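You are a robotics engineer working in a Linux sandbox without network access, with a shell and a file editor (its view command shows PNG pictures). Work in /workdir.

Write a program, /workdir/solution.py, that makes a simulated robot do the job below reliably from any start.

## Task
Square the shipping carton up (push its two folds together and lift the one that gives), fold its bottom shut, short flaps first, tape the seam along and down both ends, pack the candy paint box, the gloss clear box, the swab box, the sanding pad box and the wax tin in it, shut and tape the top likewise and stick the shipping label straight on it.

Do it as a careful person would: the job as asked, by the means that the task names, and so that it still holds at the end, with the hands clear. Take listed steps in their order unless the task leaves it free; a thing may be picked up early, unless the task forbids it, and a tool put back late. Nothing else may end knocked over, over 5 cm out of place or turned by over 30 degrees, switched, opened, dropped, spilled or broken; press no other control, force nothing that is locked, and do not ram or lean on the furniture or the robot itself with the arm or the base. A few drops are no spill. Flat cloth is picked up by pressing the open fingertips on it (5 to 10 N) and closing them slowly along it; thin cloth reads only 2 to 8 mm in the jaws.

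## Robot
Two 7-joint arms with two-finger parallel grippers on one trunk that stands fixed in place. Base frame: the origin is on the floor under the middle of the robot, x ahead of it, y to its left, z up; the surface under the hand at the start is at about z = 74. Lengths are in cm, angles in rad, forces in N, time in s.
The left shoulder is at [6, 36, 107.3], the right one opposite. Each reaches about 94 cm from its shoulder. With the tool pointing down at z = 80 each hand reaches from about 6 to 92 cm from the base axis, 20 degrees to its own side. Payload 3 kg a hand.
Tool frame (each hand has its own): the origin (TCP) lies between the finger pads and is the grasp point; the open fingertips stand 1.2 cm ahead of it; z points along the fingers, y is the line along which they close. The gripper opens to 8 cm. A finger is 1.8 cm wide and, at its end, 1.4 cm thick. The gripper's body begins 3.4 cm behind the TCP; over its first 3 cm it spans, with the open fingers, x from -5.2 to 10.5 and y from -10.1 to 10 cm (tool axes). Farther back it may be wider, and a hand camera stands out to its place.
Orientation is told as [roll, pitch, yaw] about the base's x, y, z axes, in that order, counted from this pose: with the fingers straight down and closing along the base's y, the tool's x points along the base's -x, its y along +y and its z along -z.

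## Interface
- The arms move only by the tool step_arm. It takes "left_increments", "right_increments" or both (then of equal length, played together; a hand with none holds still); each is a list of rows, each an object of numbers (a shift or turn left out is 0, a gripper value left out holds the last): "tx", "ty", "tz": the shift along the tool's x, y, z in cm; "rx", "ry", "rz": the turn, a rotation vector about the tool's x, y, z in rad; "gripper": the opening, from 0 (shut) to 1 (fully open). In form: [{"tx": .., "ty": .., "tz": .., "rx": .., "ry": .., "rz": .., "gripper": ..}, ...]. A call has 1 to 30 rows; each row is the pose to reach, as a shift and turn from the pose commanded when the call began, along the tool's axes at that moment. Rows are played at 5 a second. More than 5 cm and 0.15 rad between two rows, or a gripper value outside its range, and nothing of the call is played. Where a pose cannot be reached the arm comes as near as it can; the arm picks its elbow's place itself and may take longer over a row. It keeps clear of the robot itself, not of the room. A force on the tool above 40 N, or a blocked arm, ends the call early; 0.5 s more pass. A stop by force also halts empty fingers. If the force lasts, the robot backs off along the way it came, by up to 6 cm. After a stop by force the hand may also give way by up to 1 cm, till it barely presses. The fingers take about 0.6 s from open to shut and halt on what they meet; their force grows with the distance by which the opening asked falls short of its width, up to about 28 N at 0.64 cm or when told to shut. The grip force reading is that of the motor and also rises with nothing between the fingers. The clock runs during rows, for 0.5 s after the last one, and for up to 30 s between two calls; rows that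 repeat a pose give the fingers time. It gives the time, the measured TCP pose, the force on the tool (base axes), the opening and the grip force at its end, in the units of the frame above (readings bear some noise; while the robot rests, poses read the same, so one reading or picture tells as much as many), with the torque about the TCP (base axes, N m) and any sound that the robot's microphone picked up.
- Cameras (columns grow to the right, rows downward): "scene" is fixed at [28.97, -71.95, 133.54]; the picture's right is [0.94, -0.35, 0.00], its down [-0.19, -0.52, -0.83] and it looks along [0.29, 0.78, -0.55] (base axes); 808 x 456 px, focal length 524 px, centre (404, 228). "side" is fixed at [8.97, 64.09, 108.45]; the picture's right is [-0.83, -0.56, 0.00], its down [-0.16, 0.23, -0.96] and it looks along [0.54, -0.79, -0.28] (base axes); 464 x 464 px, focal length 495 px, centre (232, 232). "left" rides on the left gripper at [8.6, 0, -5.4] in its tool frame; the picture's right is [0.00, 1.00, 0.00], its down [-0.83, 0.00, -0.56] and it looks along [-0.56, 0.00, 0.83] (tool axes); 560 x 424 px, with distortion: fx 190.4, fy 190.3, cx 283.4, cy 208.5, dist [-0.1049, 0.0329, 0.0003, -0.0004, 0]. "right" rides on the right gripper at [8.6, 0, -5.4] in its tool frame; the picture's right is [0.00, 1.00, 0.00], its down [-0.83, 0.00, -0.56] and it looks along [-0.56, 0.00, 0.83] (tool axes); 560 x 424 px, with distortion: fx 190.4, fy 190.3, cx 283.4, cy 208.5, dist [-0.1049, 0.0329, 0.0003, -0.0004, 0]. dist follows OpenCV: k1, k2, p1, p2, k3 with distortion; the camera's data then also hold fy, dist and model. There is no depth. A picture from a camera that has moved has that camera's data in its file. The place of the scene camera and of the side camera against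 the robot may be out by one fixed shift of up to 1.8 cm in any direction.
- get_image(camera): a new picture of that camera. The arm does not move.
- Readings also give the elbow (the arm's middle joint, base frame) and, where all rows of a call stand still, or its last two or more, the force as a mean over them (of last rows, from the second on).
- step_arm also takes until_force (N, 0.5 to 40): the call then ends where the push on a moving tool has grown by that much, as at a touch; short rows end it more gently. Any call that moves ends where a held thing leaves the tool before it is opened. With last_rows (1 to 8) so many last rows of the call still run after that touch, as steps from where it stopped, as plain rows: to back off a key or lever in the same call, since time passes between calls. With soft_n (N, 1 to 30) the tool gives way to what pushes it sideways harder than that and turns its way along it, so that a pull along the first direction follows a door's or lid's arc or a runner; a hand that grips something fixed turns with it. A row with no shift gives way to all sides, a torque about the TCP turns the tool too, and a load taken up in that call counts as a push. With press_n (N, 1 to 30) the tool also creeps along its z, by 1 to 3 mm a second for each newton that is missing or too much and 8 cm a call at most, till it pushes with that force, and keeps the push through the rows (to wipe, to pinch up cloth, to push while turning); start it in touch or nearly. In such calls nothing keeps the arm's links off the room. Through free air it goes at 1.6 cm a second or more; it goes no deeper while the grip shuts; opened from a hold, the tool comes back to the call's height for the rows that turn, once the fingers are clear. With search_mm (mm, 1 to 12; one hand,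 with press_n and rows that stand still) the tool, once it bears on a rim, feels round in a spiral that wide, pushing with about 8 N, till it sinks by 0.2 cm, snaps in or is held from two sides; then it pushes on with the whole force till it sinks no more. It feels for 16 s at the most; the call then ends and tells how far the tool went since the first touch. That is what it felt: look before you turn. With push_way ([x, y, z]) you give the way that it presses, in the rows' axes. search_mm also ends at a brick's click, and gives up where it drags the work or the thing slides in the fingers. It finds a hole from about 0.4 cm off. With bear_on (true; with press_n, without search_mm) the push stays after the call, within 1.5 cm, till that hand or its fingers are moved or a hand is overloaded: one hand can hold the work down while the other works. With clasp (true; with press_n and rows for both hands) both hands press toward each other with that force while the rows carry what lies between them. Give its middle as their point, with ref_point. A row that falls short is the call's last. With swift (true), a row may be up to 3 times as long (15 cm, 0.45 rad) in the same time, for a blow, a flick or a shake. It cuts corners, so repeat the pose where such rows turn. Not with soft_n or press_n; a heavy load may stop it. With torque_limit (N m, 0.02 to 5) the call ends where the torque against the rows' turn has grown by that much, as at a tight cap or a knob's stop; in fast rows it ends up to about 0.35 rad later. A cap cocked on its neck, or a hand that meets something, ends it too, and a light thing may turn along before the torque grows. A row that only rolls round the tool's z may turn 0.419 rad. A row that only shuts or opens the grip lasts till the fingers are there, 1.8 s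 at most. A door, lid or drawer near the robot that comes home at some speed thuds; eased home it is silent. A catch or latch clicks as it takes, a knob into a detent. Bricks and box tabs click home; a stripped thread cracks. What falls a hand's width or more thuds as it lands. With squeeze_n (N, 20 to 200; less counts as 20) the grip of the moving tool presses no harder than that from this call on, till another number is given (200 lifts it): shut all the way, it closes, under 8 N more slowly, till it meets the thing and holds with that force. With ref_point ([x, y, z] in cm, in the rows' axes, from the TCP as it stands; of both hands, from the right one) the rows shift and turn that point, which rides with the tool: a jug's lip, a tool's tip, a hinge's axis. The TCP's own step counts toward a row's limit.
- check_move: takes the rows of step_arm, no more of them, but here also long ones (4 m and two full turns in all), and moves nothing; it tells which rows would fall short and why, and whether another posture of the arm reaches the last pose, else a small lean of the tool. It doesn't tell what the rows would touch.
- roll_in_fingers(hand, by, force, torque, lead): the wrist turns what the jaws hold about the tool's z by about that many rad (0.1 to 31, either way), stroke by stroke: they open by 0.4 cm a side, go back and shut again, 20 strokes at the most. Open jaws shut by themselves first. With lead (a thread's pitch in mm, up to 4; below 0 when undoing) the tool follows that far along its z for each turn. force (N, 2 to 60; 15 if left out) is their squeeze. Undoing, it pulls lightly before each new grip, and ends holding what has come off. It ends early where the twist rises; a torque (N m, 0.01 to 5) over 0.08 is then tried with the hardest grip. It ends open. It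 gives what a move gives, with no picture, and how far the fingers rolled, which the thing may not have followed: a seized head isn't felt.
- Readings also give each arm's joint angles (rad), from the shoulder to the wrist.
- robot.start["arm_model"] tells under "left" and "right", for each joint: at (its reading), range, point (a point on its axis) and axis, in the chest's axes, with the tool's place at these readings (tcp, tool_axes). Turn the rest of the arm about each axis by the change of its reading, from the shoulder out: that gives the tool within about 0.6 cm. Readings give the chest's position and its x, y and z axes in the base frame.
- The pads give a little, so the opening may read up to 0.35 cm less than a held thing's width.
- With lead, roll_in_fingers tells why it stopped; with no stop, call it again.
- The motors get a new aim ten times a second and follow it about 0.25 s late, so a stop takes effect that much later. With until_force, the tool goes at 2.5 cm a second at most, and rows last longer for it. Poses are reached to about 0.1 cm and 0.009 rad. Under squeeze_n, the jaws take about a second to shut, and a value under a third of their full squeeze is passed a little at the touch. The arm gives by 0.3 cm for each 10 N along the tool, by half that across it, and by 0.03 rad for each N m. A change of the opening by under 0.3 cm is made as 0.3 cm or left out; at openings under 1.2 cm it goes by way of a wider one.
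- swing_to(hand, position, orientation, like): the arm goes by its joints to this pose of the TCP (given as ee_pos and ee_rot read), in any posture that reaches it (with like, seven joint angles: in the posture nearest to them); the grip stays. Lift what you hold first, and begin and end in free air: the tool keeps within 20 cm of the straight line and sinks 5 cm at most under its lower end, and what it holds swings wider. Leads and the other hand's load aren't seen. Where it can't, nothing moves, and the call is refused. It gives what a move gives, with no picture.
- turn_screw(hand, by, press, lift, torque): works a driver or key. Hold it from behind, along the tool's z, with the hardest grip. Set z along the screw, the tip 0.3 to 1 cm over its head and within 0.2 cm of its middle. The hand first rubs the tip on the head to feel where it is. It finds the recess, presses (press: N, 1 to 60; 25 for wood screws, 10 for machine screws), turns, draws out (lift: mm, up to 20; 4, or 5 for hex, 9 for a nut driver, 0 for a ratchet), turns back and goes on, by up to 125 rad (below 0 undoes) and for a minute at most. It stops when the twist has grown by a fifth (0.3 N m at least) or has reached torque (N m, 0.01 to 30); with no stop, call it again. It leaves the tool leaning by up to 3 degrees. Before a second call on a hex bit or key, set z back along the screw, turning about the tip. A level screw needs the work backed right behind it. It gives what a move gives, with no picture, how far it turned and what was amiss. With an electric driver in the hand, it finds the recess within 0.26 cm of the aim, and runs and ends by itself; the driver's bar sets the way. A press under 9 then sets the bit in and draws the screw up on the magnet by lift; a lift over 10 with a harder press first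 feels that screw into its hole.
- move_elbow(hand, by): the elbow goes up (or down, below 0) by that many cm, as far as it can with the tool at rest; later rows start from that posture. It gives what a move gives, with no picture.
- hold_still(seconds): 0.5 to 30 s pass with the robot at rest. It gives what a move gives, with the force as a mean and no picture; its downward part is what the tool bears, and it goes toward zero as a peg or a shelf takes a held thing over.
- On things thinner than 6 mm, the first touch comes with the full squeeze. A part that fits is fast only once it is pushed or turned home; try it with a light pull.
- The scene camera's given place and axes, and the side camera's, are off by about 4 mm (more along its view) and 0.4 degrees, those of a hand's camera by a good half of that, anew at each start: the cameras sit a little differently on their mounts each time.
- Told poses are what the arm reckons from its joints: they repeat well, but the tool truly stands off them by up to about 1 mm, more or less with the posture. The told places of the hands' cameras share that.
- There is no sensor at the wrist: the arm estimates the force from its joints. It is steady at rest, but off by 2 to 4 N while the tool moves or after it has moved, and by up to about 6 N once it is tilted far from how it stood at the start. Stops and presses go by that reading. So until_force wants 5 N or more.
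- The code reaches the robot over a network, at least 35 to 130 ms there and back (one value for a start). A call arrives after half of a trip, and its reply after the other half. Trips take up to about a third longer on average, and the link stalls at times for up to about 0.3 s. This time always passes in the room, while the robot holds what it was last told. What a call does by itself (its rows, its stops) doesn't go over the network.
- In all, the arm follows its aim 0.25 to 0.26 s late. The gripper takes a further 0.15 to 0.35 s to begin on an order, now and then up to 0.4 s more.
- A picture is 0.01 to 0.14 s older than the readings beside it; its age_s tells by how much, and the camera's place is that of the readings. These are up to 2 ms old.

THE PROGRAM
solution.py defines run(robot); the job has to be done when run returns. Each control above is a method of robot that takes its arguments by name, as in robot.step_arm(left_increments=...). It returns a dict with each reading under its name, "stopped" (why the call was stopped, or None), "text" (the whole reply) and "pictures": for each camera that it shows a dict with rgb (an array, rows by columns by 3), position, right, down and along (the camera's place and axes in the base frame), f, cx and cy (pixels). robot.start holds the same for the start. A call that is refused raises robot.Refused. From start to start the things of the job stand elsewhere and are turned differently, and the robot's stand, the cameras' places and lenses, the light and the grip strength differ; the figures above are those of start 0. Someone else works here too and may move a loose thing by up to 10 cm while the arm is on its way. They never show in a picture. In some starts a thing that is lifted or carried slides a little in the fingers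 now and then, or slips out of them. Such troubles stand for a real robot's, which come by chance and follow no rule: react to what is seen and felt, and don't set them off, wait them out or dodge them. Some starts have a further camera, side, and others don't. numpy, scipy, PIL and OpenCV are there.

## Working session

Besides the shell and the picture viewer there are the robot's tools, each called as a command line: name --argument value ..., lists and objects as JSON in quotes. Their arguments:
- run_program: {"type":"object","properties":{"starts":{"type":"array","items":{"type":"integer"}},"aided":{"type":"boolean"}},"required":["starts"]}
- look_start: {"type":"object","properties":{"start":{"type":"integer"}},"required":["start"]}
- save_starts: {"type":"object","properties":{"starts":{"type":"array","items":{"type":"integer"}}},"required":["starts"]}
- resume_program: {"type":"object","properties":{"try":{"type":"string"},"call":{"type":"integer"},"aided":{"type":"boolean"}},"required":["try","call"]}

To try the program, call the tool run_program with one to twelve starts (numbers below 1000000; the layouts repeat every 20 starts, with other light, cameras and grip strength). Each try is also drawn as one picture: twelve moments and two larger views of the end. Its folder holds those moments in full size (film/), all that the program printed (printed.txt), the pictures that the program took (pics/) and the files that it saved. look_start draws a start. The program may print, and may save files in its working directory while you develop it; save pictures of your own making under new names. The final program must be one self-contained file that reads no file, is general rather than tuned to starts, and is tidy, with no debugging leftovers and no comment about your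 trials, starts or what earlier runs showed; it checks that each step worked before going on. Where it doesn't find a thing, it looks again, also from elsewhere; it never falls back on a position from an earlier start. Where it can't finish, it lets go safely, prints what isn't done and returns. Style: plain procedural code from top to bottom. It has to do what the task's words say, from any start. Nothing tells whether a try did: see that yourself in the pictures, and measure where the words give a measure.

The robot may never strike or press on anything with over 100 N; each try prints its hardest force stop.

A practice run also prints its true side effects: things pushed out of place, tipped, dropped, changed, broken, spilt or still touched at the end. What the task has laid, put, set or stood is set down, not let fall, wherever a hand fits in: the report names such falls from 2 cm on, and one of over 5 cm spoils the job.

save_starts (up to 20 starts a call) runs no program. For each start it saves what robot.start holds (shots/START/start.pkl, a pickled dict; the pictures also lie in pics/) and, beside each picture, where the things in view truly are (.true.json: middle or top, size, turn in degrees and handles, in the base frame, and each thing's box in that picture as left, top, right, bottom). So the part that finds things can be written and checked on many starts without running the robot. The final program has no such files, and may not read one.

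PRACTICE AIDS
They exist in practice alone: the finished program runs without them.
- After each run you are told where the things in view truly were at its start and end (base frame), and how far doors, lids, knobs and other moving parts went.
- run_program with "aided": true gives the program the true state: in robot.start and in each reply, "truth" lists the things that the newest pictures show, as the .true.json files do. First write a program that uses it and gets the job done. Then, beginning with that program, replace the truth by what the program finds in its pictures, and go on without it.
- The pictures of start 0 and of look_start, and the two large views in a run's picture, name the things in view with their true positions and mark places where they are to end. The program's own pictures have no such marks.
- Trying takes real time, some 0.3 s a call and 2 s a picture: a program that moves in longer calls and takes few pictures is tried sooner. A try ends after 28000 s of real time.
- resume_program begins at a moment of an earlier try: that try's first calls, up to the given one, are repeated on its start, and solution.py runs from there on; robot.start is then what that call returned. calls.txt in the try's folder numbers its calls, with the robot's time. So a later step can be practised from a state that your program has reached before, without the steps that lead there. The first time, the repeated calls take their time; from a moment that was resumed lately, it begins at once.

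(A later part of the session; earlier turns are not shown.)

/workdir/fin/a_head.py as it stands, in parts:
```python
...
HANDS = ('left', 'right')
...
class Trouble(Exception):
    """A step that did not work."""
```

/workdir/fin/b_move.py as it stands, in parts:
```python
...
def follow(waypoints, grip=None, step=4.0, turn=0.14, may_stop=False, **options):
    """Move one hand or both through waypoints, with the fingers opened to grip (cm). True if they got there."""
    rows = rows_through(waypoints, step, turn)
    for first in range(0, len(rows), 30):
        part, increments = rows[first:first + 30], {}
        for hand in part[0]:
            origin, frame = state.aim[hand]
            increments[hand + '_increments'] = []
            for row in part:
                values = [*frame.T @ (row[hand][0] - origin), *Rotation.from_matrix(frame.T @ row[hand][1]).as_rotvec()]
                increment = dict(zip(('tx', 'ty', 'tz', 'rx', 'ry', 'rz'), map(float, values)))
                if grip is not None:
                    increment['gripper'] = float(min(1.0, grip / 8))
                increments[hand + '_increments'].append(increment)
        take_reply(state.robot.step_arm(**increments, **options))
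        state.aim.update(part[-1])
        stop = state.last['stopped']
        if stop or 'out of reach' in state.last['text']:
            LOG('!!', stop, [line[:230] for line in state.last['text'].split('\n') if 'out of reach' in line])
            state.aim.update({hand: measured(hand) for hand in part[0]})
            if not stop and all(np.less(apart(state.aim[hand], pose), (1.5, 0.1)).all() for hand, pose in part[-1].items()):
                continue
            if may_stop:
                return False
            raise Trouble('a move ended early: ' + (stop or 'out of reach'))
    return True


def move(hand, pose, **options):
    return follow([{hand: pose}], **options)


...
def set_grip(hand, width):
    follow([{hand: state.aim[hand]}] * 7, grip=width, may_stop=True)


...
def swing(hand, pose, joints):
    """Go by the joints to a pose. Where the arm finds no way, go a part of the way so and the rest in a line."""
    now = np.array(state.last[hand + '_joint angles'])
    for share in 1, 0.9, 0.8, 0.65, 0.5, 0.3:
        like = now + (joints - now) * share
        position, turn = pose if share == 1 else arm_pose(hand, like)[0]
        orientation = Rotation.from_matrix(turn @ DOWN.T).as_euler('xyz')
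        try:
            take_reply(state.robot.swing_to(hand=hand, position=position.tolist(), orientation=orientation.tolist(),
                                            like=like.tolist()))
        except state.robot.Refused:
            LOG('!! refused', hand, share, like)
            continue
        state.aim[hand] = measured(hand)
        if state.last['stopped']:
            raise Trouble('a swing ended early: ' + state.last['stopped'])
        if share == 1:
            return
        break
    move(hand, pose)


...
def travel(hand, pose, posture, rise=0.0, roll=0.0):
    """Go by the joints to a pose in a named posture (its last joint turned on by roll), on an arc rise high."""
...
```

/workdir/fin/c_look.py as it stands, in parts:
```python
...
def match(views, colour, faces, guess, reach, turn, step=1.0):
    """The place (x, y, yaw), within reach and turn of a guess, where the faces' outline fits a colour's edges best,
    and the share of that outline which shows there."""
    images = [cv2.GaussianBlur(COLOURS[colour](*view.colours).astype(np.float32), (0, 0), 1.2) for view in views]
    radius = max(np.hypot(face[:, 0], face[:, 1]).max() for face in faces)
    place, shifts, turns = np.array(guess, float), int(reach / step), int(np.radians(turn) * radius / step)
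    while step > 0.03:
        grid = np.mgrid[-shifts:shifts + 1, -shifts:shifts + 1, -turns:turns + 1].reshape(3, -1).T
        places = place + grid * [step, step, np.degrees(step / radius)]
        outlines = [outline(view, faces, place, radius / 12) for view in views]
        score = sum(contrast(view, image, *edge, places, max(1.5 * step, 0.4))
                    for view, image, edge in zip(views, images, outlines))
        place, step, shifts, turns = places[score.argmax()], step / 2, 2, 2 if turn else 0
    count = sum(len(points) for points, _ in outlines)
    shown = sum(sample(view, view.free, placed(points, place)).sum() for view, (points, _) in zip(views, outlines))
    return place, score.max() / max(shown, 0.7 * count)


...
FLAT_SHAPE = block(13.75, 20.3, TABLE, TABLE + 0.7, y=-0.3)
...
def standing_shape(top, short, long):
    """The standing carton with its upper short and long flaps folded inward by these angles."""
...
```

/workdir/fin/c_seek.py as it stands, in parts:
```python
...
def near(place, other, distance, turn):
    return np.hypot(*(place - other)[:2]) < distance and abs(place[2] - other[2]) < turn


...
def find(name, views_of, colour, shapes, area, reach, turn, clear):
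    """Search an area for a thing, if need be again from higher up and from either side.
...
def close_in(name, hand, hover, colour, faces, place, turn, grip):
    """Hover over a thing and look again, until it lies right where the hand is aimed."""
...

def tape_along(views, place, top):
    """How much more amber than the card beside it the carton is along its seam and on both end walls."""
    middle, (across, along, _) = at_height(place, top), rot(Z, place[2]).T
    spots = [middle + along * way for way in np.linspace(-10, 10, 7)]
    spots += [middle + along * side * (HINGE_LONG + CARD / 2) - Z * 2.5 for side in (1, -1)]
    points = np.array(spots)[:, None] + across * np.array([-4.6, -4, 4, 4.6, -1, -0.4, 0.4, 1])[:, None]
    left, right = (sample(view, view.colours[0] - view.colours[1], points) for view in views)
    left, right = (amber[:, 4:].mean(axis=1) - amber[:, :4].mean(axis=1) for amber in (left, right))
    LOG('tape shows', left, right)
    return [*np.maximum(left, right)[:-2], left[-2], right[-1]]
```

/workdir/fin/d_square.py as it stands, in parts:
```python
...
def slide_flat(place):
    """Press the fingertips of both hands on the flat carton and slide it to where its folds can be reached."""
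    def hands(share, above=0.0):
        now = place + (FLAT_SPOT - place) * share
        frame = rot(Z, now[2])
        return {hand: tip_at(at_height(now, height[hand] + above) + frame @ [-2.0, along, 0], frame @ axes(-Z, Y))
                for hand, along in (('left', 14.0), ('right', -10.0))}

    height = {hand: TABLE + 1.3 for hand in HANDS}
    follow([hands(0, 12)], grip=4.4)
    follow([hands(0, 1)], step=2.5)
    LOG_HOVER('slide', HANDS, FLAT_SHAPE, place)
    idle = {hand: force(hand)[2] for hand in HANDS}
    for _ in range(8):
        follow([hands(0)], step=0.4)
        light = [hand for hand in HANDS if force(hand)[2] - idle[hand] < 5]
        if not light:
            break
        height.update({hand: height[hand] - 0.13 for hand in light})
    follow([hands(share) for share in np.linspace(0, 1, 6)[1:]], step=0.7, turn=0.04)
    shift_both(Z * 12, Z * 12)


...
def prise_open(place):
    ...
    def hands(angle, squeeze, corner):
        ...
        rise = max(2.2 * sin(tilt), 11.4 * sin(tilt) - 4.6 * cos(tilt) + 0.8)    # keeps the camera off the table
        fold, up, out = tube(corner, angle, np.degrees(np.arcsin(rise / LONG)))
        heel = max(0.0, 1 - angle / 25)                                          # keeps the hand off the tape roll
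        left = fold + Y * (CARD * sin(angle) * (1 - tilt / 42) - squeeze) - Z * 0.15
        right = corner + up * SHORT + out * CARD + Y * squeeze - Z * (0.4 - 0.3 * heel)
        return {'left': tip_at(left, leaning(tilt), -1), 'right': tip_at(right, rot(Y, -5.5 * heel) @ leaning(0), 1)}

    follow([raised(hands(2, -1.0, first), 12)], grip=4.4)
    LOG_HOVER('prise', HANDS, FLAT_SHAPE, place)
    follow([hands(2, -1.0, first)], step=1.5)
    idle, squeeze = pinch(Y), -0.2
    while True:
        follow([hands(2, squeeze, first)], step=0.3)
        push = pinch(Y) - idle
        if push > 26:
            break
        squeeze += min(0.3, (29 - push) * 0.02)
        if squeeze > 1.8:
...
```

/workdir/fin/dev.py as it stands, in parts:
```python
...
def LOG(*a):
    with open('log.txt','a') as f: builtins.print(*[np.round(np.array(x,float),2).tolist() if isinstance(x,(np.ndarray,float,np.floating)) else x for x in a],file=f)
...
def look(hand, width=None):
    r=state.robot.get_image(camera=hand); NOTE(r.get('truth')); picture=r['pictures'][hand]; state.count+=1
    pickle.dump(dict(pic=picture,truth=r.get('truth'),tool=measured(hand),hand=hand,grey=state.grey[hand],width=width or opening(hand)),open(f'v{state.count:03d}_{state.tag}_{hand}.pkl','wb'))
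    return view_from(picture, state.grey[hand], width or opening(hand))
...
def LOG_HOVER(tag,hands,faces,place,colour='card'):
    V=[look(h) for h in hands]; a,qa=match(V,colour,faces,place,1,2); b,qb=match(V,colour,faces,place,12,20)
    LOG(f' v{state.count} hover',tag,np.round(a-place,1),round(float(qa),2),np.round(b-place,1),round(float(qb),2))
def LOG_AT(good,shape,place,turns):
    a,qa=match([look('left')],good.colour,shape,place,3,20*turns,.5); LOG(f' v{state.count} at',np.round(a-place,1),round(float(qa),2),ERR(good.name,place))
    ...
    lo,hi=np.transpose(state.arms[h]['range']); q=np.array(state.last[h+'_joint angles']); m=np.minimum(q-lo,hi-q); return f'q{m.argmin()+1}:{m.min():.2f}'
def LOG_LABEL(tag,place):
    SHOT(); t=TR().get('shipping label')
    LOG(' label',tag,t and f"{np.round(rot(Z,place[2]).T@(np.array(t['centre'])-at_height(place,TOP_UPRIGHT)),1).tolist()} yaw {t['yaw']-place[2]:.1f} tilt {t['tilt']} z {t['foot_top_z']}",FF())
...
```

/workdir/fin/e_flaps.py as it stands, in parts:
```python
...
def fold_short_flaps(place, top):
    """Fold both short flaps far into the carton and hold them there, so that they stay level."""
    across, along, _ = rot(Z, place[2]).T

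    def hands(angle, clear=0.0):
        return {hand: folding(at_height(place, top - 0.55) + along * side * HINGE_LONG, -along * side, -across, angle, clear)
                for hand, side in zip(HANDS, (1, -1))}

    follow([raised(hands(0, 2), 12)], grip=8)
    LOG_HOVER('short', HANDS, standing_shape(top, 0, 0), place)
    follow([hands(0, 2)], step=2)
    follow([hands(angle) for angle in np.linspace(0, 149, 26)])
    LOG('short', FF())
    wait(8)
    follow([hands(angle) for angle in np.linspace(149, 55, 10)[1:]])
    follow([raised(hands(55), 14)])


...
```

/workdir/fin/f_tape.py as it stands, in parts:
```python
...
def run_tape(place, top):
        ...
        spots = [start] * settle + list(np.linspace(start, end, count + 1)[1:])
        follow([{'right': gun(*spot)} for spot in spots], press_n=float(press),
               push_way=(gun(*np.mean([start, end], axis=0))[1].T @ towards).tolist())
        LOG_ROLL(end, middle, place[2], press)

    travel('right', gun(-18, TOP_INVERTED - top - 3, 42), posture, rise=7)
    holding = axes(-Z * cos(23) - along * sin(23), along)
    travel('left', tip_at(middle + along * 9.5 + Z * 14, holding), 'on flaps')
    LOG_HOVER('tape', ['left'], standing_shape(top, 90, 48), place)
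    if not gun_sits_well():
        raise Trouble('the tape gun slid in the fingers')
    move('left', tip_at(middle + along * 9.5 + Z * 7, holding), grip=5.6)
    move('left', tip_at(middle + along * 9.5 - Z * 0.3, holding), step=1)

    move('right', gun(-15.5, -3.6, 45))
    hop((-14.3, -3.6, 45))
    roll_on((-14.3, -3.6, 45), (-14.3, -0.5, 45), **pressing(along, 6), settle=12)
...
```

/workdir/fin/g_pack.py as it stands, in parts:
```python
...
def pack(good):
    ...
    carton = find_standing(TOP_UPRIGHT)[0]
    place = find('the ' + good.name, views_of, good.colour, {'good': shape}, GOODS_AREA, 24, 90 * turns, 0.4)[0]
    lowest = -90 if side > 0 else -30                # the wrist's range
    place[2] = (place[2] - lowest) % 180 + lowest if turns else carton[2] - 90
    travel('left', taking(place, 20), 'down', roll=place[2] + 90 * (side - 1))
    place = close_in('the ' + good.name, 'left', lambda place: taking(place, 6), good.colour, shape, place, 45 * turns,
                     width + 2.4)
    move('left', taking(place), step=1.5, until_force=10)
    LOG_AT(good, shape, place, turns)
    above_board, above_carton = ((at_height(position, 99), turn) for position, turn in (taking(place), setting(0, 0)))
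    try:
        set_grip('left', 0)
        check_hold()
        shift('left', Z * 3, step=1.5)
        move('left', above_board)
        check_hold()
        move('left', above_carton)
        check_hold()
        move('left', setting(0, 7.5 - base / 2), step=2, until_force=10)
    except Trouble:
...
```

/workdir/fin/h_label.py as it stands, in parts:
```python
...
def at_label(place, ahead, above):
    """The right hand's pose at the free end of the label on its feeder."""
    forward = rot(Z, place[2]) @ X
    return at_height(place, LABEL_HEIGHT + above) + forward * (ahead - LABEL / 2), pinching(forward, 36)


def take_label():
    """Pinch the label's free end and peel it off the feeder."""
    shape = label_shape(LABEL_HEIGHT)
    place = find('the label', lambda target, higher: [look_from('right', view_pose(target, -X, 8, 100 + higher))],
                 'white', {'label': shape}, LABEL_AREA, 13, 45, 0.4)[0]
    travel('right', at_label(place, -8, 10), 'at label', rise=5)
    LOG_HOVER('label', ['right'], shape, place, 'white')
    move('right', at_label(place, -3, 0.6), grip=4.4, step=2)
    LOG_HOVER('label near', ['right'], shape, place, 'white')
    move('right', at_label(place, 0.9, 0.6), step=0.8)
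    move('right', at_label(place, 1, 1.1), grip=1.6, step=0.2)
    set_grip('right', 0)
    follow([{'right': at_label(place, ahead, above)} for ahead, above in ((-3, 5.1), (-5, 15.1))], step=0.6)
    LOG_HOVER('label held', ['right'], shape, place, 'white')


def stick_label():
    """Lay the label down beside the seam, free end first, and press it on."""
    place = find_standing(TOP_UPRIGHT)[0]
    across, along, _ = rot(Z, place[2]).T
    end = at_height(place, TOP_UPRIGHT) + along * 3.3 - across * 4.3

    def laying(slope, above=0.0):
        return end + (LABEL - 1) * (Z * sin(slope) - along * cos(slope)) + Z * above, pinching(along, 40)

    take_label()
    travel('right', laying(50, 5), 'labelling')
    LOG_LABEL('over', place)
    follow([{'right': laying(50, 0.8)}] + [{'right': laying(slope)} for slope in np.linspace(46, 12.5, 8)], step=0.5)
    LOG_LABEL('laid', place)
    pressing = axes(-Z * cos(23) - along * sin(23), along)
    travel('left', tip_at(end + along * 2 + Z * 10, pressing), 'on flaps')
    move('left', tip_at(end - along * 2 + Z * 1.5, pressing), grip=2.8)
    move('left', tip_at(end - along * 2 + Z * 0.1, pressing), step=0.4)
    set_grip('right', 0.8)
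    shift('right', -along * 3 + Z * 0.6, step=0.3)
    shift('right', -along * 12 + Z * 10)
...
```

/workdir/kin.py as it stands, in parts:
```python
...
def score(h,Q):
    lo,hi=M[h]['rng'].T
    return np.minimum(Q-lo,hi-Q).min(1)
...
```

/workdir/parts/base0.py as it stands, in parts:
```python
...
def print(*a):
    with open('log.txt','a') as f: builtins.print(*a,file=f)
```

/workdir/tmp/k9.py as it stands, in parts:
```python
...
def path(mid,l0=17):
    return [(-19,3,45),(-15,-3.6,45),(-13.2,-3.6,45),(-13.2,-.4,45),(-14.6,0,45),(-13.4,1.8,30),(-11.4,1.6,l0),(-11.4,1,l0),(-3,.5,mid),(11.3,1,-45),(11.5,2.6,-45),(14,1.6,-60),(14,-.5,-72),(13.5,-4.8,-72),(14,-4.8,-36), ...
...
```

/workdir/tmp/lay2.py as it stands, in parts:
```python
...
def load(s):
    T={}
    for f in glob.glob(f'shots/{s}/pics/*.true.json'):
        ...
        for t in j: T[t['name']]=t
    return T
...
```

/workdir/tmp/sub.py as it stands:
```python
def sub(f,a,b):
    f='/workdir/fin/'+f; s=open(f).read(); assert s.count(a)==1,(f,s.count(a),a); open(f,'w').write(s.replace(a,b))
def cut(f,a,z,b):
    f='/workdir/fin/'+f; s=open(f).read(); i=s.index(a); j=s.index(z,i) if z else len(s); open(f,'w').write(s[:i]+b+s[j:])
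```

View /workdir/tmp/o.png

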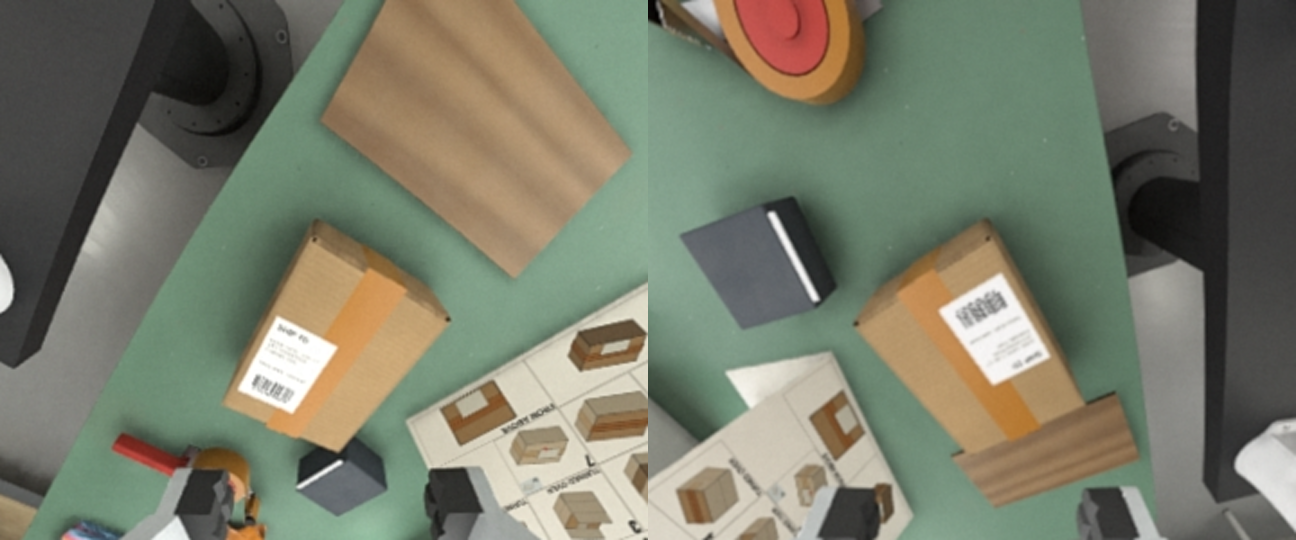

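```bash
cd /workdir; python3 - <<'E'
import pickle,glob,cv2,numpy as np
fs=sorted(glob.glob('runs/062_start3/v06[012]*.pkl'))
D=[pickle.load(open(f,'rb')) for f in fs]
a=np.hstack([d['pic']['rgb'][:,60:500] for d in D])
cv2.imwrite('tmp/o.png',a[:,:,::-1])
d=D[-1]; t=[t for t in d['truth'] if t['name']=='shipping label']; print(t, d['tool'])
E
awk '$2>1150' runs/062_start3/calls.txt | tr '\n' ';' | sed 's/ s / /g; s/step_arm/S/g; s/swing_to/W/g; s/get_image/I/g'
```

```text
[{'name': 'shipping label', 'centre': [60.7, -28.3, 93.1], 'size': [7.6, 11.4, 0.0], 'yaw': -97.0, 'tilt': 48, 'foot_top_z': [89.1, 97.1]}] (array([ 57.6 , -27.84,  96.51]), array([[-0.1115627 , -0.58654826,  0.8021938 ],
       [-0.99374935,  0.06909664, -0.08768061],
       [-0.00399999, -0.80696145, -0.59059056]]))
631 1150.5 S;632 1150.6 I;633 1152.4 W;634 1152.5 I;635 1156.9 I;636 1157.0 I;637 1163.4 W;638 1164.9 W;639 1165.0 I;640 1166.7 W;641 1168.3 W;642 1170.0 W;643 1171.6 W;644 1171.7 I;645 1173.6 S;646 1173.7 I;647 1175.4 S;648 1176.6 S;649 1179.0 S;650 1184.9 S;651 1185.0 I;652 1186.4 W;653 1187.7 W;654 1188.9 W;655 1190.1 W;656 1191.3 W;657 1193.5 W;658 1194.7 W;659 1195.9 W;660 1197.1 W;661 1198.4 W;662 1199.6 W;663 1199.7 I;664 1205.5 S;665 1205.5 I;666 1206.9 W;667 1208.3 W;668 1209.5 S;669 1210.9 S;670 1213.3 S;671 1216.0 S;672 1217.4 S;673 1217.5 I;674 1218.3 S;675 1219.1 S;676 1220.2 S;677 1221.0 S;678 1221.8 S;679 1223.0 S;680 1223.8 S;681 1224.5 S;682 1225.7 S;683 1226.5 S;684 1227.3 S;685 1228.4 S;686 1229.2 S;687 1231.0 S;688 1232.5 W;689 1233.9 W;690 1236.3 S;691 1236.4 I;692 1237.8 W;693 1239.5 W;694 1241.3 W;695 1242.8 W;696 1244.0 W;697 1245.2 W;698 1248.2 S;699 1248.3 I;700 1252.6 I;
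```

View /workdir/tmp/o.png

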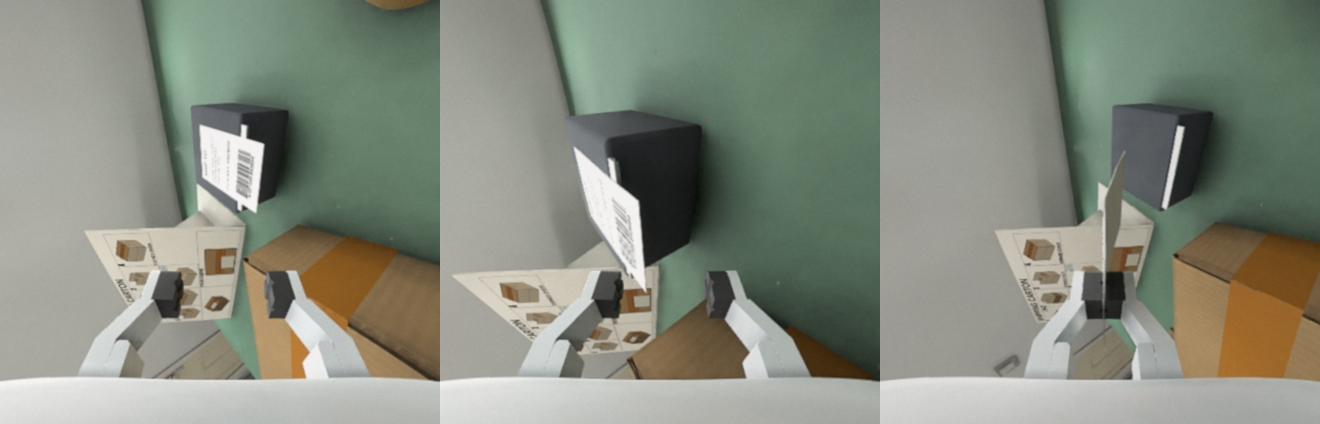

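```bash
cd /workdir; cat > tmp/e.py <<'E'
exec(open('/workdir/tmp/sub.py').read())
cut('h_label.py',"    travel('right', at_label(place, -8, 10), 'at label', rise=5)","def stick_label","""    travel('right', at_label(place, -8, 10), 'at label', rise=5)
    place = close_in('the label', 'right', lambda place: at_label(place, -5, 6), 'white', shape, place, 30, 4.4)
    move('right', at_label(place, -3, 0.6), step=2)
    move('right', at_label(place, 0.9, 0.6), step=0.8, until_force=10)
    move('right', at_label(place, 1, 1.1), grip=1.6, step=0.2)
    set_grip('right', 0)
    follow([{'right': at_label(place, ahead, above)} for ahead, above in ((-3, 5.1), (-5, 15.1))], step=0.6)
    LOG('label left', match([look('right')], 'white', shape, place, 2, 15)[1])
    if match([look('right')], 'white', shape, place, 2, 15)[1] > 0.4:
        set_grip('right', 4.4)
        raise Trouble('the label stayed on the feeder')


""")
sub('h_label.py',"    LOG_LABEL('over', place)\n","    LOG_LABEL('over', place, look('left'))\n")
sub('dev.py',"def LOG_LABEL(tag,place):","def LOG_LABEL(tag,place,*a):")
sub('g_pack.py',"    LOG_AT(good, shape, place, turns)\n","""    LOG_AT(good, shape, place, turns)
    if not near(match([look('left')], good.colour, shape, place, 3, 20 * turns, 0.5)[0], place, 0.8, 6):
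        raise Trouble(f'the {good.name} has been moved')
""")
sub('g_pack.py',"    LOG_AT(good, shape, place, turns)\n","")
sub('h_label.py',"    LOG('label left', match([look('right')], 'white', shape, place, 2, 15)[1])\n","")
sub('c_look.py',"    return place, score.max() / max(shown, 0.7 * count)","    LOG_MATCH(colour, place - guess, score.max() / max(shown, 0.7 * count))\n    return place, score.max() / max(shown, 0.7 * count)")
sub('c_seek.py',"def tape_along(","""def check_carton(hands, faces, place):
    \"\"\"Look from where the hands hover whether the carton is still at its place.\"\"\"
    seen, quality = match([look(hand) for hand in hands], 'card', faces, place, 12, 20)
    LOG(' hover', seen - place, quality)
    if quality > 0.3 and not near(seen, place, 1.5, 4):
        raise Trouble('the carton has been moved')


def tape_along(""")
sub('e_flaps.py',"LOG_HOVER('short', HANDS, standing_shape(top, 0, 0), place)\n    follow([hands(0, 2)], step=2)","check_carton(HANDS, standing_shape(top, 0, 0), place)\n    follow([hands(0, 2)], step=2, until_force=10)")
sub('f_tape.py',"LOG_HOVER('tape', ['left'], standing_shape(top, 90, 48), place)","check_carton(['left'], standing_shape(top, 90, 48), place)")
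sub('d_square.py',"    LOG_HOVER('slide', HANDS, FLAT_SHAPE, place)\n","")
sub('d_square.py',"    LOG_HOVER('prise', HANDS, FLAT_SHAPE, place)\n    follow([hands(2, -1.0, first)], step=1.5)","    follow([hands(2, -1.0, first)], step=1.5, until_force=15)")
sub('d_square.py',"    follow([hands(0, 1)], step=2.5)","    follow([hands(0, 1)], step=2.5, until_force=15)")
open('/workdir/fin/dev.py','a').write('''def LOG_MATCH(colour,d,q):
    import sys
    if sys._getframe(2).f_code.co_name in ('pack','take_label'): LOG(' match',colour,np.round(d,1),round(float(q),2))
''')
E
python3 tmp/e.py; ./mk2.sh; cat > sum.py <<'E'
#!/usr/bin/env python3
# short digest of the last N runs
import sys,glob,re,os
n=int(sys.argv[1]) if len(sys.argv)>1 else 1
runs=sorted(glob.glob('/workdir/runs/*'),key=lambda d:(int(d.split('/')[-1].split('_')[0]),d))[-n:]
num=lambda s:[float(x) for x in re.findall(r'-?\d+\.?\d*(?:e-?\d+)?',s)]
for d in runs:
    print('==',d.split('/')[-1]); step=''; shown=''
    if not os.path.exists(d+'/log.txt'): print(open(d+'/printed.txt').read()[-900:]); continue
    def P(s):
        global shown
        print((f'[{step}] ' if shown!=step else '  ')+s.strip().replace(', ',',')[:int(os.environ.get('W',170))]); shown=step
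    L=open(d+'/log.txt').read().split('\n')
    for k,l in enumerate(L):
        if l.startswith('## '):
            heard=l.split('call')[-1].strip() if 'call' in l else ''
            if re.sub('snap|rip|[, ]','',heard): P('heard '+heard)
            step=re.sub(r'the ','',l[3:].split(' call')[0])
            if l.startswith('## end'): print('  '+l)
        elif l.startswith('EXC'): P('EXC '+' < '.join(x.split(':')[0].strip() for x in l[4:].split(' < '))+' '+l[l.find('Trouble(',l.rfind(' < ')):][-110:] if 'Trouble' in l else l[-200:])
        elif l.startswith('!! refused'):
            if ' 1 [' not in l: P(l)
        elif l.startswith('!!'): P(l)
        elif re.match(r' v\d+ .* q ',l):
            q=sorted(num(l.split(' q ')[1].split('err')[0].split('[')[0].replace('.','0.').replace('00.','0.')),reverse=True)
            e=num(l.split('err')[1].split(']')[0]) if 'err' in l else [0,0,0]
            lim=.33 if 'carton' in l else .45
            if q[0]<lim or max(abs(e[0]),abs(e[1]))>.65 or abs(e[2])>2.2: P(l)
        elif l.startswith('hub'):
            v=num(l)
            if len(v)<7 or max(map(abs,v[-3:]))>.45 or v[2]<.6: P(l)
        elif l.startswith(' roll'):
            v=num(l.split(' q')[0].split(']')[-2]); m=float(l.split(':')[-1])
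            if (len(v)==3 and max(map(abs,v))>.5) or m<.1: P(l)
        elif l.startswith(' hover') or l.startswith(' match'):
            v=num(l)
            if 'white' in l:
                if v[-1]>.25: P(l)
            elif max(abs(v[0]),abs(v[1]))>(1 if 'hover' in l else .4) or v[-1]<.33: P(l)
        elif l.startswith('tape shows'):
            v=num(l); m=min([max(a,b) for a,b in zip(v[:7],v[9:16])]+[v[7],v[17]])
            if 'tape' in step and m<.2: P(l)
        elif l.startswith(' label end'): P(l.split(' L[')[0])
        elif l.startswith('Traceback') or 'Error' in l: P(l)
    pr=[x for x in open(d+'/printed.txt').read().split('\n') if x.strip()]
    print('  >',pr[-1][:100] if pr else '')
E
chmod +x sum.py; ./sum.py 4 | tail -32
```

```text
== 059_start3
[tape bottom 261.5] !! hop refused right taping high [-2.09,0.54,1.36,2.61,-1.86,-0.21,-1.49] it found no way there; nothing moved
  !! hop refused right taping high [-2.12,0.71,1.43,2.58,-1.88,-0.23,-0.81] it found no way there; nothing moved
  !! hop refused right taping high [-2.07,0.88,1.44,2.55,-1.89,-0.18,-0.13] it found no way there; nothing moved
  !! hop refused right taping high [-1.98,1.04,1.4,2.52,-1.91,-0.11,0.55] it found no way there; nothing moved
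  !! swing refused right taping high [16.68,2.69] [-1.89,1.19,1.35,2.48,-1.93,-0.04,1.23] it found no way there; nothing moved
  !! None ['right hand out of reach,approached as far as the arm can: row 18 (row 18: joint 5,7 at its end (1 is at the shoulder); short by 0.2 cm and 0.07 rad)']
  EXC follow < move < travel < run_tape Trouble('a move ended early: out of reach')
[tape bottom 356.4] !! hop refused right taping high [-2.09,0.55,1.37,2.61,-1.86,-0.18,-1.48] it found no way there; nothing moved
  !! hop refused right taping high [-2.12,0.72,1.44,2.58,-1.88,-0.21,-0.8] it found no way there; nothing moved
  !! hop refused right taping high [-2.07,0.89,1.44,2.55,-1.89,-0.17,-0.13] it found no way there; nothing moved
  !! hop refused right taping high [-1.98,1.05,1.4,2.52,-1.91,-0.1,0.55] it found no way there; nothing moved
  !! swing refused right taping high [16.66,2.7] [-1.89,1.19,1.35,2.47,-1.93,-0.04,1.23] it found no way there; nothing moved
  !! None ['right hand out of reach,approached as far as the arm can: row 18 (row 18: joint 5,7 at its end (1 is at the shoulder); short by 0.2 cm and 0.07 rad)']
  EXC follow < move < travel < run_tape Trouble('a move ended early: out of reach')
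[turn carton over 633.8] EXC turn_over < attempt Trouble('the carton does not stand on its bottom')
[turn carton over 714.5] EXC turn_over < attempt Trouble('the carton does not stand on its bottom')
[turn carton over 794.4] EXC turn_over < attempt Trouble('the carton does not stand on its bottom')
[turn carton over 871.0] EXC turn_over < attempt Trouble('the carton does not stand on its bottom')
  ## end 950.5
  > Not done: turn the carton over; pack the candy paint box; pack the gloss clear box; pack the swab bo
== 060_start3
  ## end 311.4
  > 
== 061_start3
  ## end 313.5
  > 
== 062_start3
[stick label on 1152.4] label end [-4.1,-2.8,0.0] yaw 0.5 tilt 0 z [84.5,84.5]
  ## end 1248.2
  > 
```

run_program --starts '[0,1,2,4]' --aided true

```text
start 0: the program ran to its end; ended at 771 s after 414 calls; force stops 0; side effects: none; picture: runs/063_start0/film.png
truly, at the start (base frame, cm): shipping carton middle [53.0, -6.8, 74.2], turned -113.0 degrees; candy paint box middle [42.0, 25.0, 76.7], turned 0.0 degrees; shipping carton inside top [48.9, -5.0, 82.8], turned -113.0 degrees; gloss clear box middle [58.0, 24.9, 76.7], turned 0.0 degrees; swab box middle [40.4, 15.0, 75.9], turned 0.0 degrees; sanding pad box middle [51.7, 15.0, 76.3], turned 0.0 degrees; wax tin middle [62.1, 14.9, 76.1], turned -90.0 degrees; shipping label middle [68.5, -29.9, 81.5], turned -95.0 degrees; goods board middle [51.0, 19.5, 74.4], turned -90.0 degrees; shipping carton back top flap middle [54.9, -26.1, 75.2], turned to 0.0 degrees (shut 90.0, open 0.0); shipping carton back wall middle [46.3, -22.4, 75.2], turned to 178.0 degrees (shut 90.0, open 0.0); shipping carton front top flap middle [61.7, -10.5, 74.2], turned to 0.0 degrees (shut 90.0, open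 0.0); label feeder middle [71.1, -30.1, 77.7], turned -95.0 degrees; shipping carton right top flap middle [53.2, -29.1, 74.5], turned to -0.0 degrees (shut 90.0, open 0.0); shipping carton left top flap middle [62.7, -7.1, 74.9], turned to 0.0 degrees (shut 90.0, open 0.0); shipping carton right wall middle [44.9, -25.6, 74.5], turned to 2.0 degrees (shut 90.0, open 0.0)
truly, at the end (base frame, cm): shipping carton middle [42.4, -11.5, 87.6], turned -80.0 degrees; candy paint box middle [42.0, 25.0, 76.7], turned 0.0 degrees; shipping carton inside top [51.0, -10.0, 92.1], turned -80.0 degrees; gloss clear box middle [58.0, 24.9, 76.7], turned 0.0 degrees; swab box middle [40.4, 15.0, 75.9], turned 0.0 degrees; sanding pad box middle [51.7, 15.0, 76.3], turned 0.0 degrees; wax tin middle [62.1, 14.9, 76.1], turned -90.0 degrees; shipping label middle [68.5, -29.9, 81.5], turned -95.0 degrees; shipping carton right bottom flap middle [52.4, -17.8, 92.3], turned to 89.7 degrees (shut 90.0, open 0.0); shipping carton left bottom flap middle [49.6, -2.3, 92.3], turned to 89.7 degrees (shut 90.0, open 0.0); shipping carton front bottom flap middle [46.7, -10.8, 92.7], turned to 89.9 degrees (shut 90.0, open 0.0); shipping carton back bottom flap middle [55.3, -9.3, 92.7], turned to 89.7 degrees (shut 90.0, open 0.0); shipping carton right wall middle [53.2, -22.0, 87.6], turned to 89.6 degrees (shut 90.0, open 0.0); shipping carton left wall middle [48.9, 1.9, 87.6], turned to 89.6 degrees (shut 90.0, open 0.0); shipping carton back wall middle [59.6, -8.6, 87.6], turned to 90.4 degrees (shut 90.0, open 0.0); shipping carton right top flap middle [53.1, -21.9, 78.7], turned to 1.4 degrees (shut 90.0, open 0.0)
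truly, parts that move: shipping carton back top flap turns from 90 (shut) to 0 (open) degrees: 0 at the start, 0 to 1.5 on the way, 1.2 at the end; shipping carton back wall turns from 90 (shut) to 0 (open) degrees: 178 at the start, 45 to 178 on the way, 90.4 at the end; shipping carton front top flap turns from 90 (shut) to 0 (open) degrees: 0 at the start, 0 to 0.8 on the way, 0.8 at the end; shipping carton right top flap turns from 90 (shut) to 0 (open) degrees: -0 at the start, -0 to 9 on the way, 1.4 at the end; shipping carton left top flap turns from 90 (shut) to 0 (open) degrees: 0 at the start, 0 to 8.6 on the way, 1.5 at the end; shipping carton right wall turns from 90 (shut) to 0 (open) degrees: 2 at the start, 2 to 135 on the way, 89.6 at the end; shipping carton left wall turns from 90 (shut) to 0 (open) degrees: 2 at the start, 2 to 135 on the way, 89.6 at the end; shipping carton left bottom flap turns from 90 (shut) to 0 (open) degrees: 0 at the start, 0 to 141.3 on the way, 89.7 at the end
Trouble while trying to turn the carton over: the carton does not stand on its bottom
Trouble while trying to turn the carton over: the carton does not stand on its bottom
Trouble while trying to turn the carton over: the carton does not stand on its bottom
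Trouble while trying to turn the carton over: the carton does not stand on its bottom
Not done: turn the carton over; pack the candy paint box; pack the gloss clear box; pack the swab box; pack the sanding pad box; pack the wax tin; fold the top shut; tape the top; stick the label on.

start 1: the program ran to its end; ended at 781 s after 433 calls; force stops 0; side effects: none; picture: runs/063_start1/film.png
truly, at the start (base frame, cm): shipping carton middle [43.8, -8.6, 74.2], turned -90.0 degrees; candy paint box middle [42.9, 25.0, 76.7], turned -1.0 degrees; shipping carton inside top [39.4, -8.6, 82.8], turned -90.0 degrees; gloss clear box middle [58.9, 24.6, 76.7], turned -1.0 degrees; swab box middle [41.1, 15.0, 75.9], turned -1.0 degrees; sanding pad box middle [52.4, 14.7, 76.3], turned -1.0 degrees; wax tin middle [62.8, 14.5, 76.1], turned -91.0 degrees; shipping label middle [71.4, -27.0, 81.5], turned -104.0 degrees; goods board middle [51.7, 19.2, 74.4], turned -91.0 degrees; shipping carton back top flap middle [53.2, -25.6, 75.2], turned to 0.0 degrees (shut 90.0, open 0.0); shipping carton back wall middle [43.8, -25.6, 75.2], turned to 178.0 degrees (shut 90.0, open 0.0); label feeder middle [74.0, -27.7, 77.7], turned -104.0 degrees; shipping carton front top flap middle [53.2, -8.6, 74.2], turned to 0.0 degrees (shut 90.0, open 0.0); shipping carton left top flap middle [52.8, -5.1, 74.9], turned to 0.0 degrees (shut 90.0, open 0.0); red tape gun middle [50.5, -44.4, 76.9], turned -1.0 degrees; shipping carton left wall middle [43.8, -5.1, 74.9], turned to 2.0 degrees (shut 90.0, open 0.0)
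truly, at the end (base frame, cm): shipping carton middle [43.0, -11.6, 87.6], turned -80.0 degrees; candy paint box middle [42.9, 25.0, 76.7], turned -1.0 degrees; shipping carton inside top [51.5, -10.1, 92.1], turned -80.0 degrees; gloss clear box middle [58.9, 24.6, 76.7], turned -1.0 degrees; swab box middle [41.1, 15.0, 75.9], turned -1.0 degrees; sanding pad box middle [52.4, 14.7, 76.3], turned -1.0 degrees; wax tin middle [62.8, 14.5, 76.1], turned -91.0 degrees; shipping label middle [71.4, -27.0, 81.5], turned -104.0 degrees; red tape gun middle [56.3, -59.4, 76.9], turned 151.0 degrees; shipping carton right wall middle [53.8, -22.1, 87.6], turned to 89.4 degrees (shut 90.0, open 0.0); polishing cloth middle [68.6, -67.9, 75.2], its own corners [[70.3, -69.0, 74.1], [74.2, -58.6, 74.1], [70.8, -61.6, 76.7], [61.7, -81.1, 74.1]], 27% lying open; goods board middle [51.7, 19.2, 74.4], turned -91.0 degrees; shipping carton right bottom flap middle [53.0, -17.9, 92.3], turned to 90.0 degrees (shut 90.0, open 0.0); shipping carton left wall middle [49.3, 1.9, 87.6], turned to 89.4 degrees (shut 90.0, open 0.0); shipping carton left bottom flap middle [50.1, -2.4, 92.3], turned to 90.0 degrees (shut 90.0, open 0.0); shipping carton right top flap middle [53.7, -22.1, 78.7], turned to -0.0 degrees (shut 90.0, open 0.0)
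truly, parts that move: shipping carton back top flap turns from 90 (shut) to 0 (open) degrees: 0 at the start, 0 to 1.9 on the way, 1.9 at the end; shipping carton back wall turns from 90 (shut) to 0 (open) degrees: 178 at the start, 45.1 to 178 on the way, 90.6 at the end; shipping carton front top flap turns from 90 (shut) to 0 (open) degrees: 0 at the start, -0.5 to 0.6 on the way, 0.1 at the end; shipping carton left top flap turns from 90 (shut) to 0 (open) degrees: 0 at the start, 0 to 0 on the way, 0 at the end; shipping carton left wall turns from 90 (shut) to 0 (open) degrees: 2 at the start, 2 to 134.9 on the way, 89.4 at the end; shipping carton left bottom flap turns from 90 (shut) to 0 (open) degrees: 0 at the start, 0 to 141 on the way, 90 at the end; shipping carton front bottom flap turns from 90 (shut) to 0 (open) degrees: 0 at the start, 0 to 90.3 on the way, 90.2 at the end; shipping carton back bottom flap turns from 90 (shut) to 0 (open) degrees: 0 at the start, 0 to 90.3 on the way, 90.3 at the end
Trouble while trying to tape the bottom: the tape does not cover the seam and both ends
Trouble while trying to tape the bottom: the tape does not cover the seam and both ends
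Trouble while trying to tape the bottom: a swing ended early: stopped (right hand): the held thing left the tool; the commanded pose is now the measured one
Trouble while trying to tape the bottom: the tape gun was not found
Not done: tape the bottom; turn the carton over; pack the candy paint box; pack the gloss clear box; pack the swab box; pack the sanding pad box; pack the wax tin; fold the top shut; tape the top; stick the label on.

start 2: the program ran to its end; ended at 921 s after 501 calls; force stops 0; side effects: none; picture: runs/063_start2/film.png
truly, at the start (base frame, cm): shipping carton middle [45.4, -9.1, 74.2], turned -97.0 degrees; candy paint box middle [43.2, 26.9, 76.7], turned -11.0 degrees; shipping carton inside top [41.0, -8.6, 82.8], turned -97.0 degrees; gloss clear box middle [58.9, 23.8, 76.7], turned -11.0 degrees; swab box middle [39.8, 17.4, 75.9], turned -11.0 degrees; sanding pad box middle [50.9, 15.2, 76.3], turned -11.0 degrees; wax tin middle [61.1, 13.1, 76.1], turned -101.0 degrees; shipping label middle [69.0, -29.8, 81.5], turned -84.0 degrees; goods board middle [51.0, 19.7, 74.4], turned -101.0 degrees; shipping carton back top flap middle [52.7, -27.1, 75.2], turned to 0.0 degrees (shut 90.0, open 0.0); shipping carton back wall middle [43.4, -26.0, 75.2], turned to 178.0 degrees (shut 90.0, open 0.0); shipping carton right wall middle [42.9, -29.5, 74.5], turned to 2.0 degrees (shut 90.0, open 0.0); shipping carton front top flap middle [54.7, -10.2, 74.2], turned to 0.0 degrees (shut 90.0, open 0.0); shipping carton left top flap middle [54.8, -6.7, 74.9], turned to 0.0 degrees (shut 90.0, open 0.0); shipping carton left wall middle [45.9, -5.6, 74.9], turned to 2.0 degrees (shut 90.0, open 0.0); shipping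 carton back bottom flap middle [34.1, -24.8, 75.2], turned to 0.0 degrees (shut 90.0, open 0.0)
truly, at the end (base frame, cm): shipping carton middle [59.1, -8.4, 79.2], turned -86.0 degrees; candy paint box middle [53.5, -6.4, 76.5], turned 4.0 degrees; shipping carton inside top [50.4, -9.0, 74.8], turned -86.0 degrees; gloss clear box middle [49.3, -11.2, 76.5], turned 5.0 degrees; swab box middle [54.4, -8.5, 79.5], turned 4.0 degrees; sanding pad box middle [46.6, -9.8, 79.9], turned 4.0 degrees; wax tin middle [53.3, -8.7, 81.9], turned -15.0 degrees; shipping label middle [69.1, -29.8, 81.5], turned -84.0 degrees; shipping carton back top flap middle [45.1, -9.3, 87.0], turned to 50.7 degrees (shut 90.0, open 0.0); shipping carton right top flap middle [51.0, -16.8, 84.1], turned to 87.6 degrees (shut 90.0, open 0.0); shipping carton front top flap middle [55.8, -8.6, 87.2], turned to 48.6 degrees (shut 90.0, open 0.0); shipping carton left top flap middle [49.8, -1.1, 84.1], turned to 87.7 degrees (shut 90.0, open 0.0); shipping carton right wall middle [51.3, -21.1, 79.2], turned to 90.4 degrees (shut 90.0, open 0.0); red tape gun middle [46.3, -32.8, 76.9], turned 9.0 degrees; shipping carton back wall middle [41.7, -9.5, 79.2], turned to 89.6 degrees (shut 90.0, open 0.0); shipping carton left wall middle [49.5, 3.2, 79.2], turned to 90.4 degrees (shut 90.0, open 0.0)
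truly, parts that move: shipping carton back top flap turns from 90 (shut) to 0 (open) degrees: 0 at the start, -1 to 87.1 on the way, 50.7 at the end; shipping carton back wall turns from 90 (shut) to 0 (open) degrees: 178 at the start, 45 to 178 on the way, 89.6 at the end; shipping carton right wall turns from 90 (shut) to 0 (open) degrees: 2 at the start, 2 to 135 on the way, 90.4 at the end; shipping carton front top flap turns from 90 (shut) to 0 (open) degrees: 0 at the start, -1.1 to 84 on the way, 48.6 at the end; shipping carton left top flap turns from 90 (shut) to 0 (open) degrees: 0 at the start, 0 to 145.2 on the way, 87.7 at the end; shipping carton left wall turns from 90 (shut) to 0 (open) degrees: 2 at the start, 2 to 135 on the way, 90.4 at the end; shipping carton back bottom flap turns from 90 (shut) to 0 (open) degrees: 0 at the start, 0 to 90.3 on the way, 90 at the end; shipping carton left bottom flap turns from 90 (shut) to 0 (open) degrees: 0 at the start, 0 to 145.8 on the way, 89.7 at the end
Trouble while trying to tape the top: a swing ended early: stopped (right hand): the held thing left the tool; the commanded pose is now the measured one
Trouble while trying to tape the top: a move ended early: out of reach
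Trouble while trying to tape the top: a move ended early: out of reach
Trouble while trying to tape the top: a move ended early: out of reach
Not done: tape the top; stick the label on.

start 4: the program ran to its end; ended at 1316 s after 742 calls; force stops 0; side effects: none; picture: runs/063_start4/film.png
truly, at the start (base frame, cm): shipping carton middle [45.7, -8.4, 74.2], turned -78.0 degrees; candy paint box middle [41.4, 27.1, 76.7], turned -14.0 degrees; shipping carton inside top [41.3, -9.3, 82.8], turned -78.0 degrees; gloss clear box middle [56.9, 23.3, 76.7], turned -14.0 degrees; swab box middle [37.6, 17.8, 75.9], turned -14.0 degrees; sanding pad box middle [48.5, 15.1, 76.3], turned -14.0 degrees; wax tin middle [58.6, 12.6, 76.1], turned -104.0 degrees; shipping label middle [69.7, -26.8, 81.5], turned -96.0 degrees; shipping carton back wall middle [49.1, -25.0, 75.2], turned to 178.0 degrees (shut 90.0, open 0.0); shipping carton back top flap middle [58.3, -23.1, 75.2], turned to 0.0 degrees (shut 90.0, open 0.0); shipping carton right wall middle [49.8, -28.5, 74.5], turned to 2.0 degrees (shut 90.0, open 0.0); shipping carton back bottom flap middle [39.9, -26.9, 75.2], turned to 0.0 degrees (shut 90.0, open 0.0); shipping carton right bottom flap middle [41.0, -30.3, 74.5], turned to -0.0 degrees (shut 90.0, open 0.0); red tape gun middle [48.9, -44.9, 76.9], turned 6.0 degrees; label feeder middle [72.3, -27.1, 77.7], turned -96.0 degrees; goods board middle [48.8, 19.6, 74.4], turned -104.0 degrees
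truly, at the end (base frame, cm): shipping carton middle [42.5, -11.6, 87.6], turned -80.0 degrees; candy paint box middle [41.4, 27.1, 76.7], turned -14.0 degrees; shipping carton inside top [51.0, -10.0, 92.1], turned -80.0 degrees; gloss clear box middle [56.9, 23.3, 76.7], turned -14.0 degrees; swab box middle [37.6, 17.8, 75.9], turned -14.0 degrees; sanding pad box middle [48.5, 15.1, 76.3], turned -14.0 degrees; wax tin middle [58.6, 12.6, 76.1], turned -104.0 degrees; shipping label middle [69.7, -26.8, 81.5], turned -96.0 degrees; shipping carton right bottom flap middle [52.4, -17.8, 92.3], turned to 89.7 degrees (shut 90.0, open 0.0); shipping carton left bottom flap middle [49.6, -2.4, 92.3], turned to 89.7 degrees (shut 90.0, open 0.0); shipping carton front bottom flap middle [46.7, -10.8, 92.7], turned to 89.9 degrees (shut 90.0, open 0.0); shipping carton back bottom flap middle [55.3, -9.4, 92.7], turned to 89.7 degrees (shut 90.0, open 0.0); shipping carton right wall middle [53.2, -22.1, 87.6], turned to 89.4 degrees (shut 90.0, open 0.0); shipping carton left wall middle [48.9, 1.9, 87.6], turned to 89.4 degrees (shut 90.0, open 0.0); shipping carton back wall middle [59.6, -8.7, 87.6], turned to 90.6 degrees (shut 90.0, open 0.0); shipping carton right top flap middle [53.1, -22.0, 78.7], turned to 1.4 degrees (shut 90.0, open 0.0)
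truly, parts that move: shipping carton back wall turns from 90 (shut) to 0 (open) degrees: 178 at the start, 45.2 to 178 on the way, 90.6 at the end; shipping carton back top flap turns from 90 (shut) to 0 (open) degrees: 0 at the start, 0 to 2.2 on the way, 1.2 at the end; shipping carton right wall turns from 90 (shut) to 0 (open) degrees: 2 at the start, 2 to 134.8 on the way, 89.4 at the end; shipping carton back bottom flap turns from 90 (shut) to 0 (open) degrees: 0 at the start, 0 to 90.3 on the way, 89.7 at the end; shipping carton right bottom flap turns from 90 (shut) to 0 (open) degrees: -0 at the start, -0 to 144.3 on the way, 89.7 at the end; shipping carton front top flap turns from 90 (shut) to 0 (open) degrees: 0 at the start, -0.2 to 0.8 on the way, 0.6 at the end; shipping carton left bottom flap turns from 90 (shut) to 0 (open) degrees: 0 at the start, 0 to 146.7 on the way, 89.7 at the end; shipping carton left wall turns from 90 (shut) to 0 (open) degrees: 2 at the start, 2 to 134.8 on the way, 89.4 at the end
Trouble while trying to tape the bottom: the tape does not cover the seam and both ends
Trouble while trying to tape the bottom: the tape does not cover the seam and both ends
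Trouble while trying to tape the bottom: the tape does not cover the seam and both ends
Trouble while trying to turn the carton over: the carton does not stand on its bottom
Trouble while trying to turn the carton over: the carton does not stand on its bottom
Trouble while trying to turn the carton over: the carton does not stand on its bottom
Trouble while trying to turn the carton over: the carton does not stand on its bottom
Not done: turn the carton over; pack the candy paint box; pack the gloss clear box; pack the swab box; pack the sanding pad box; pack the wax tin; fold the top shut; tape the top; stick the label on.
```

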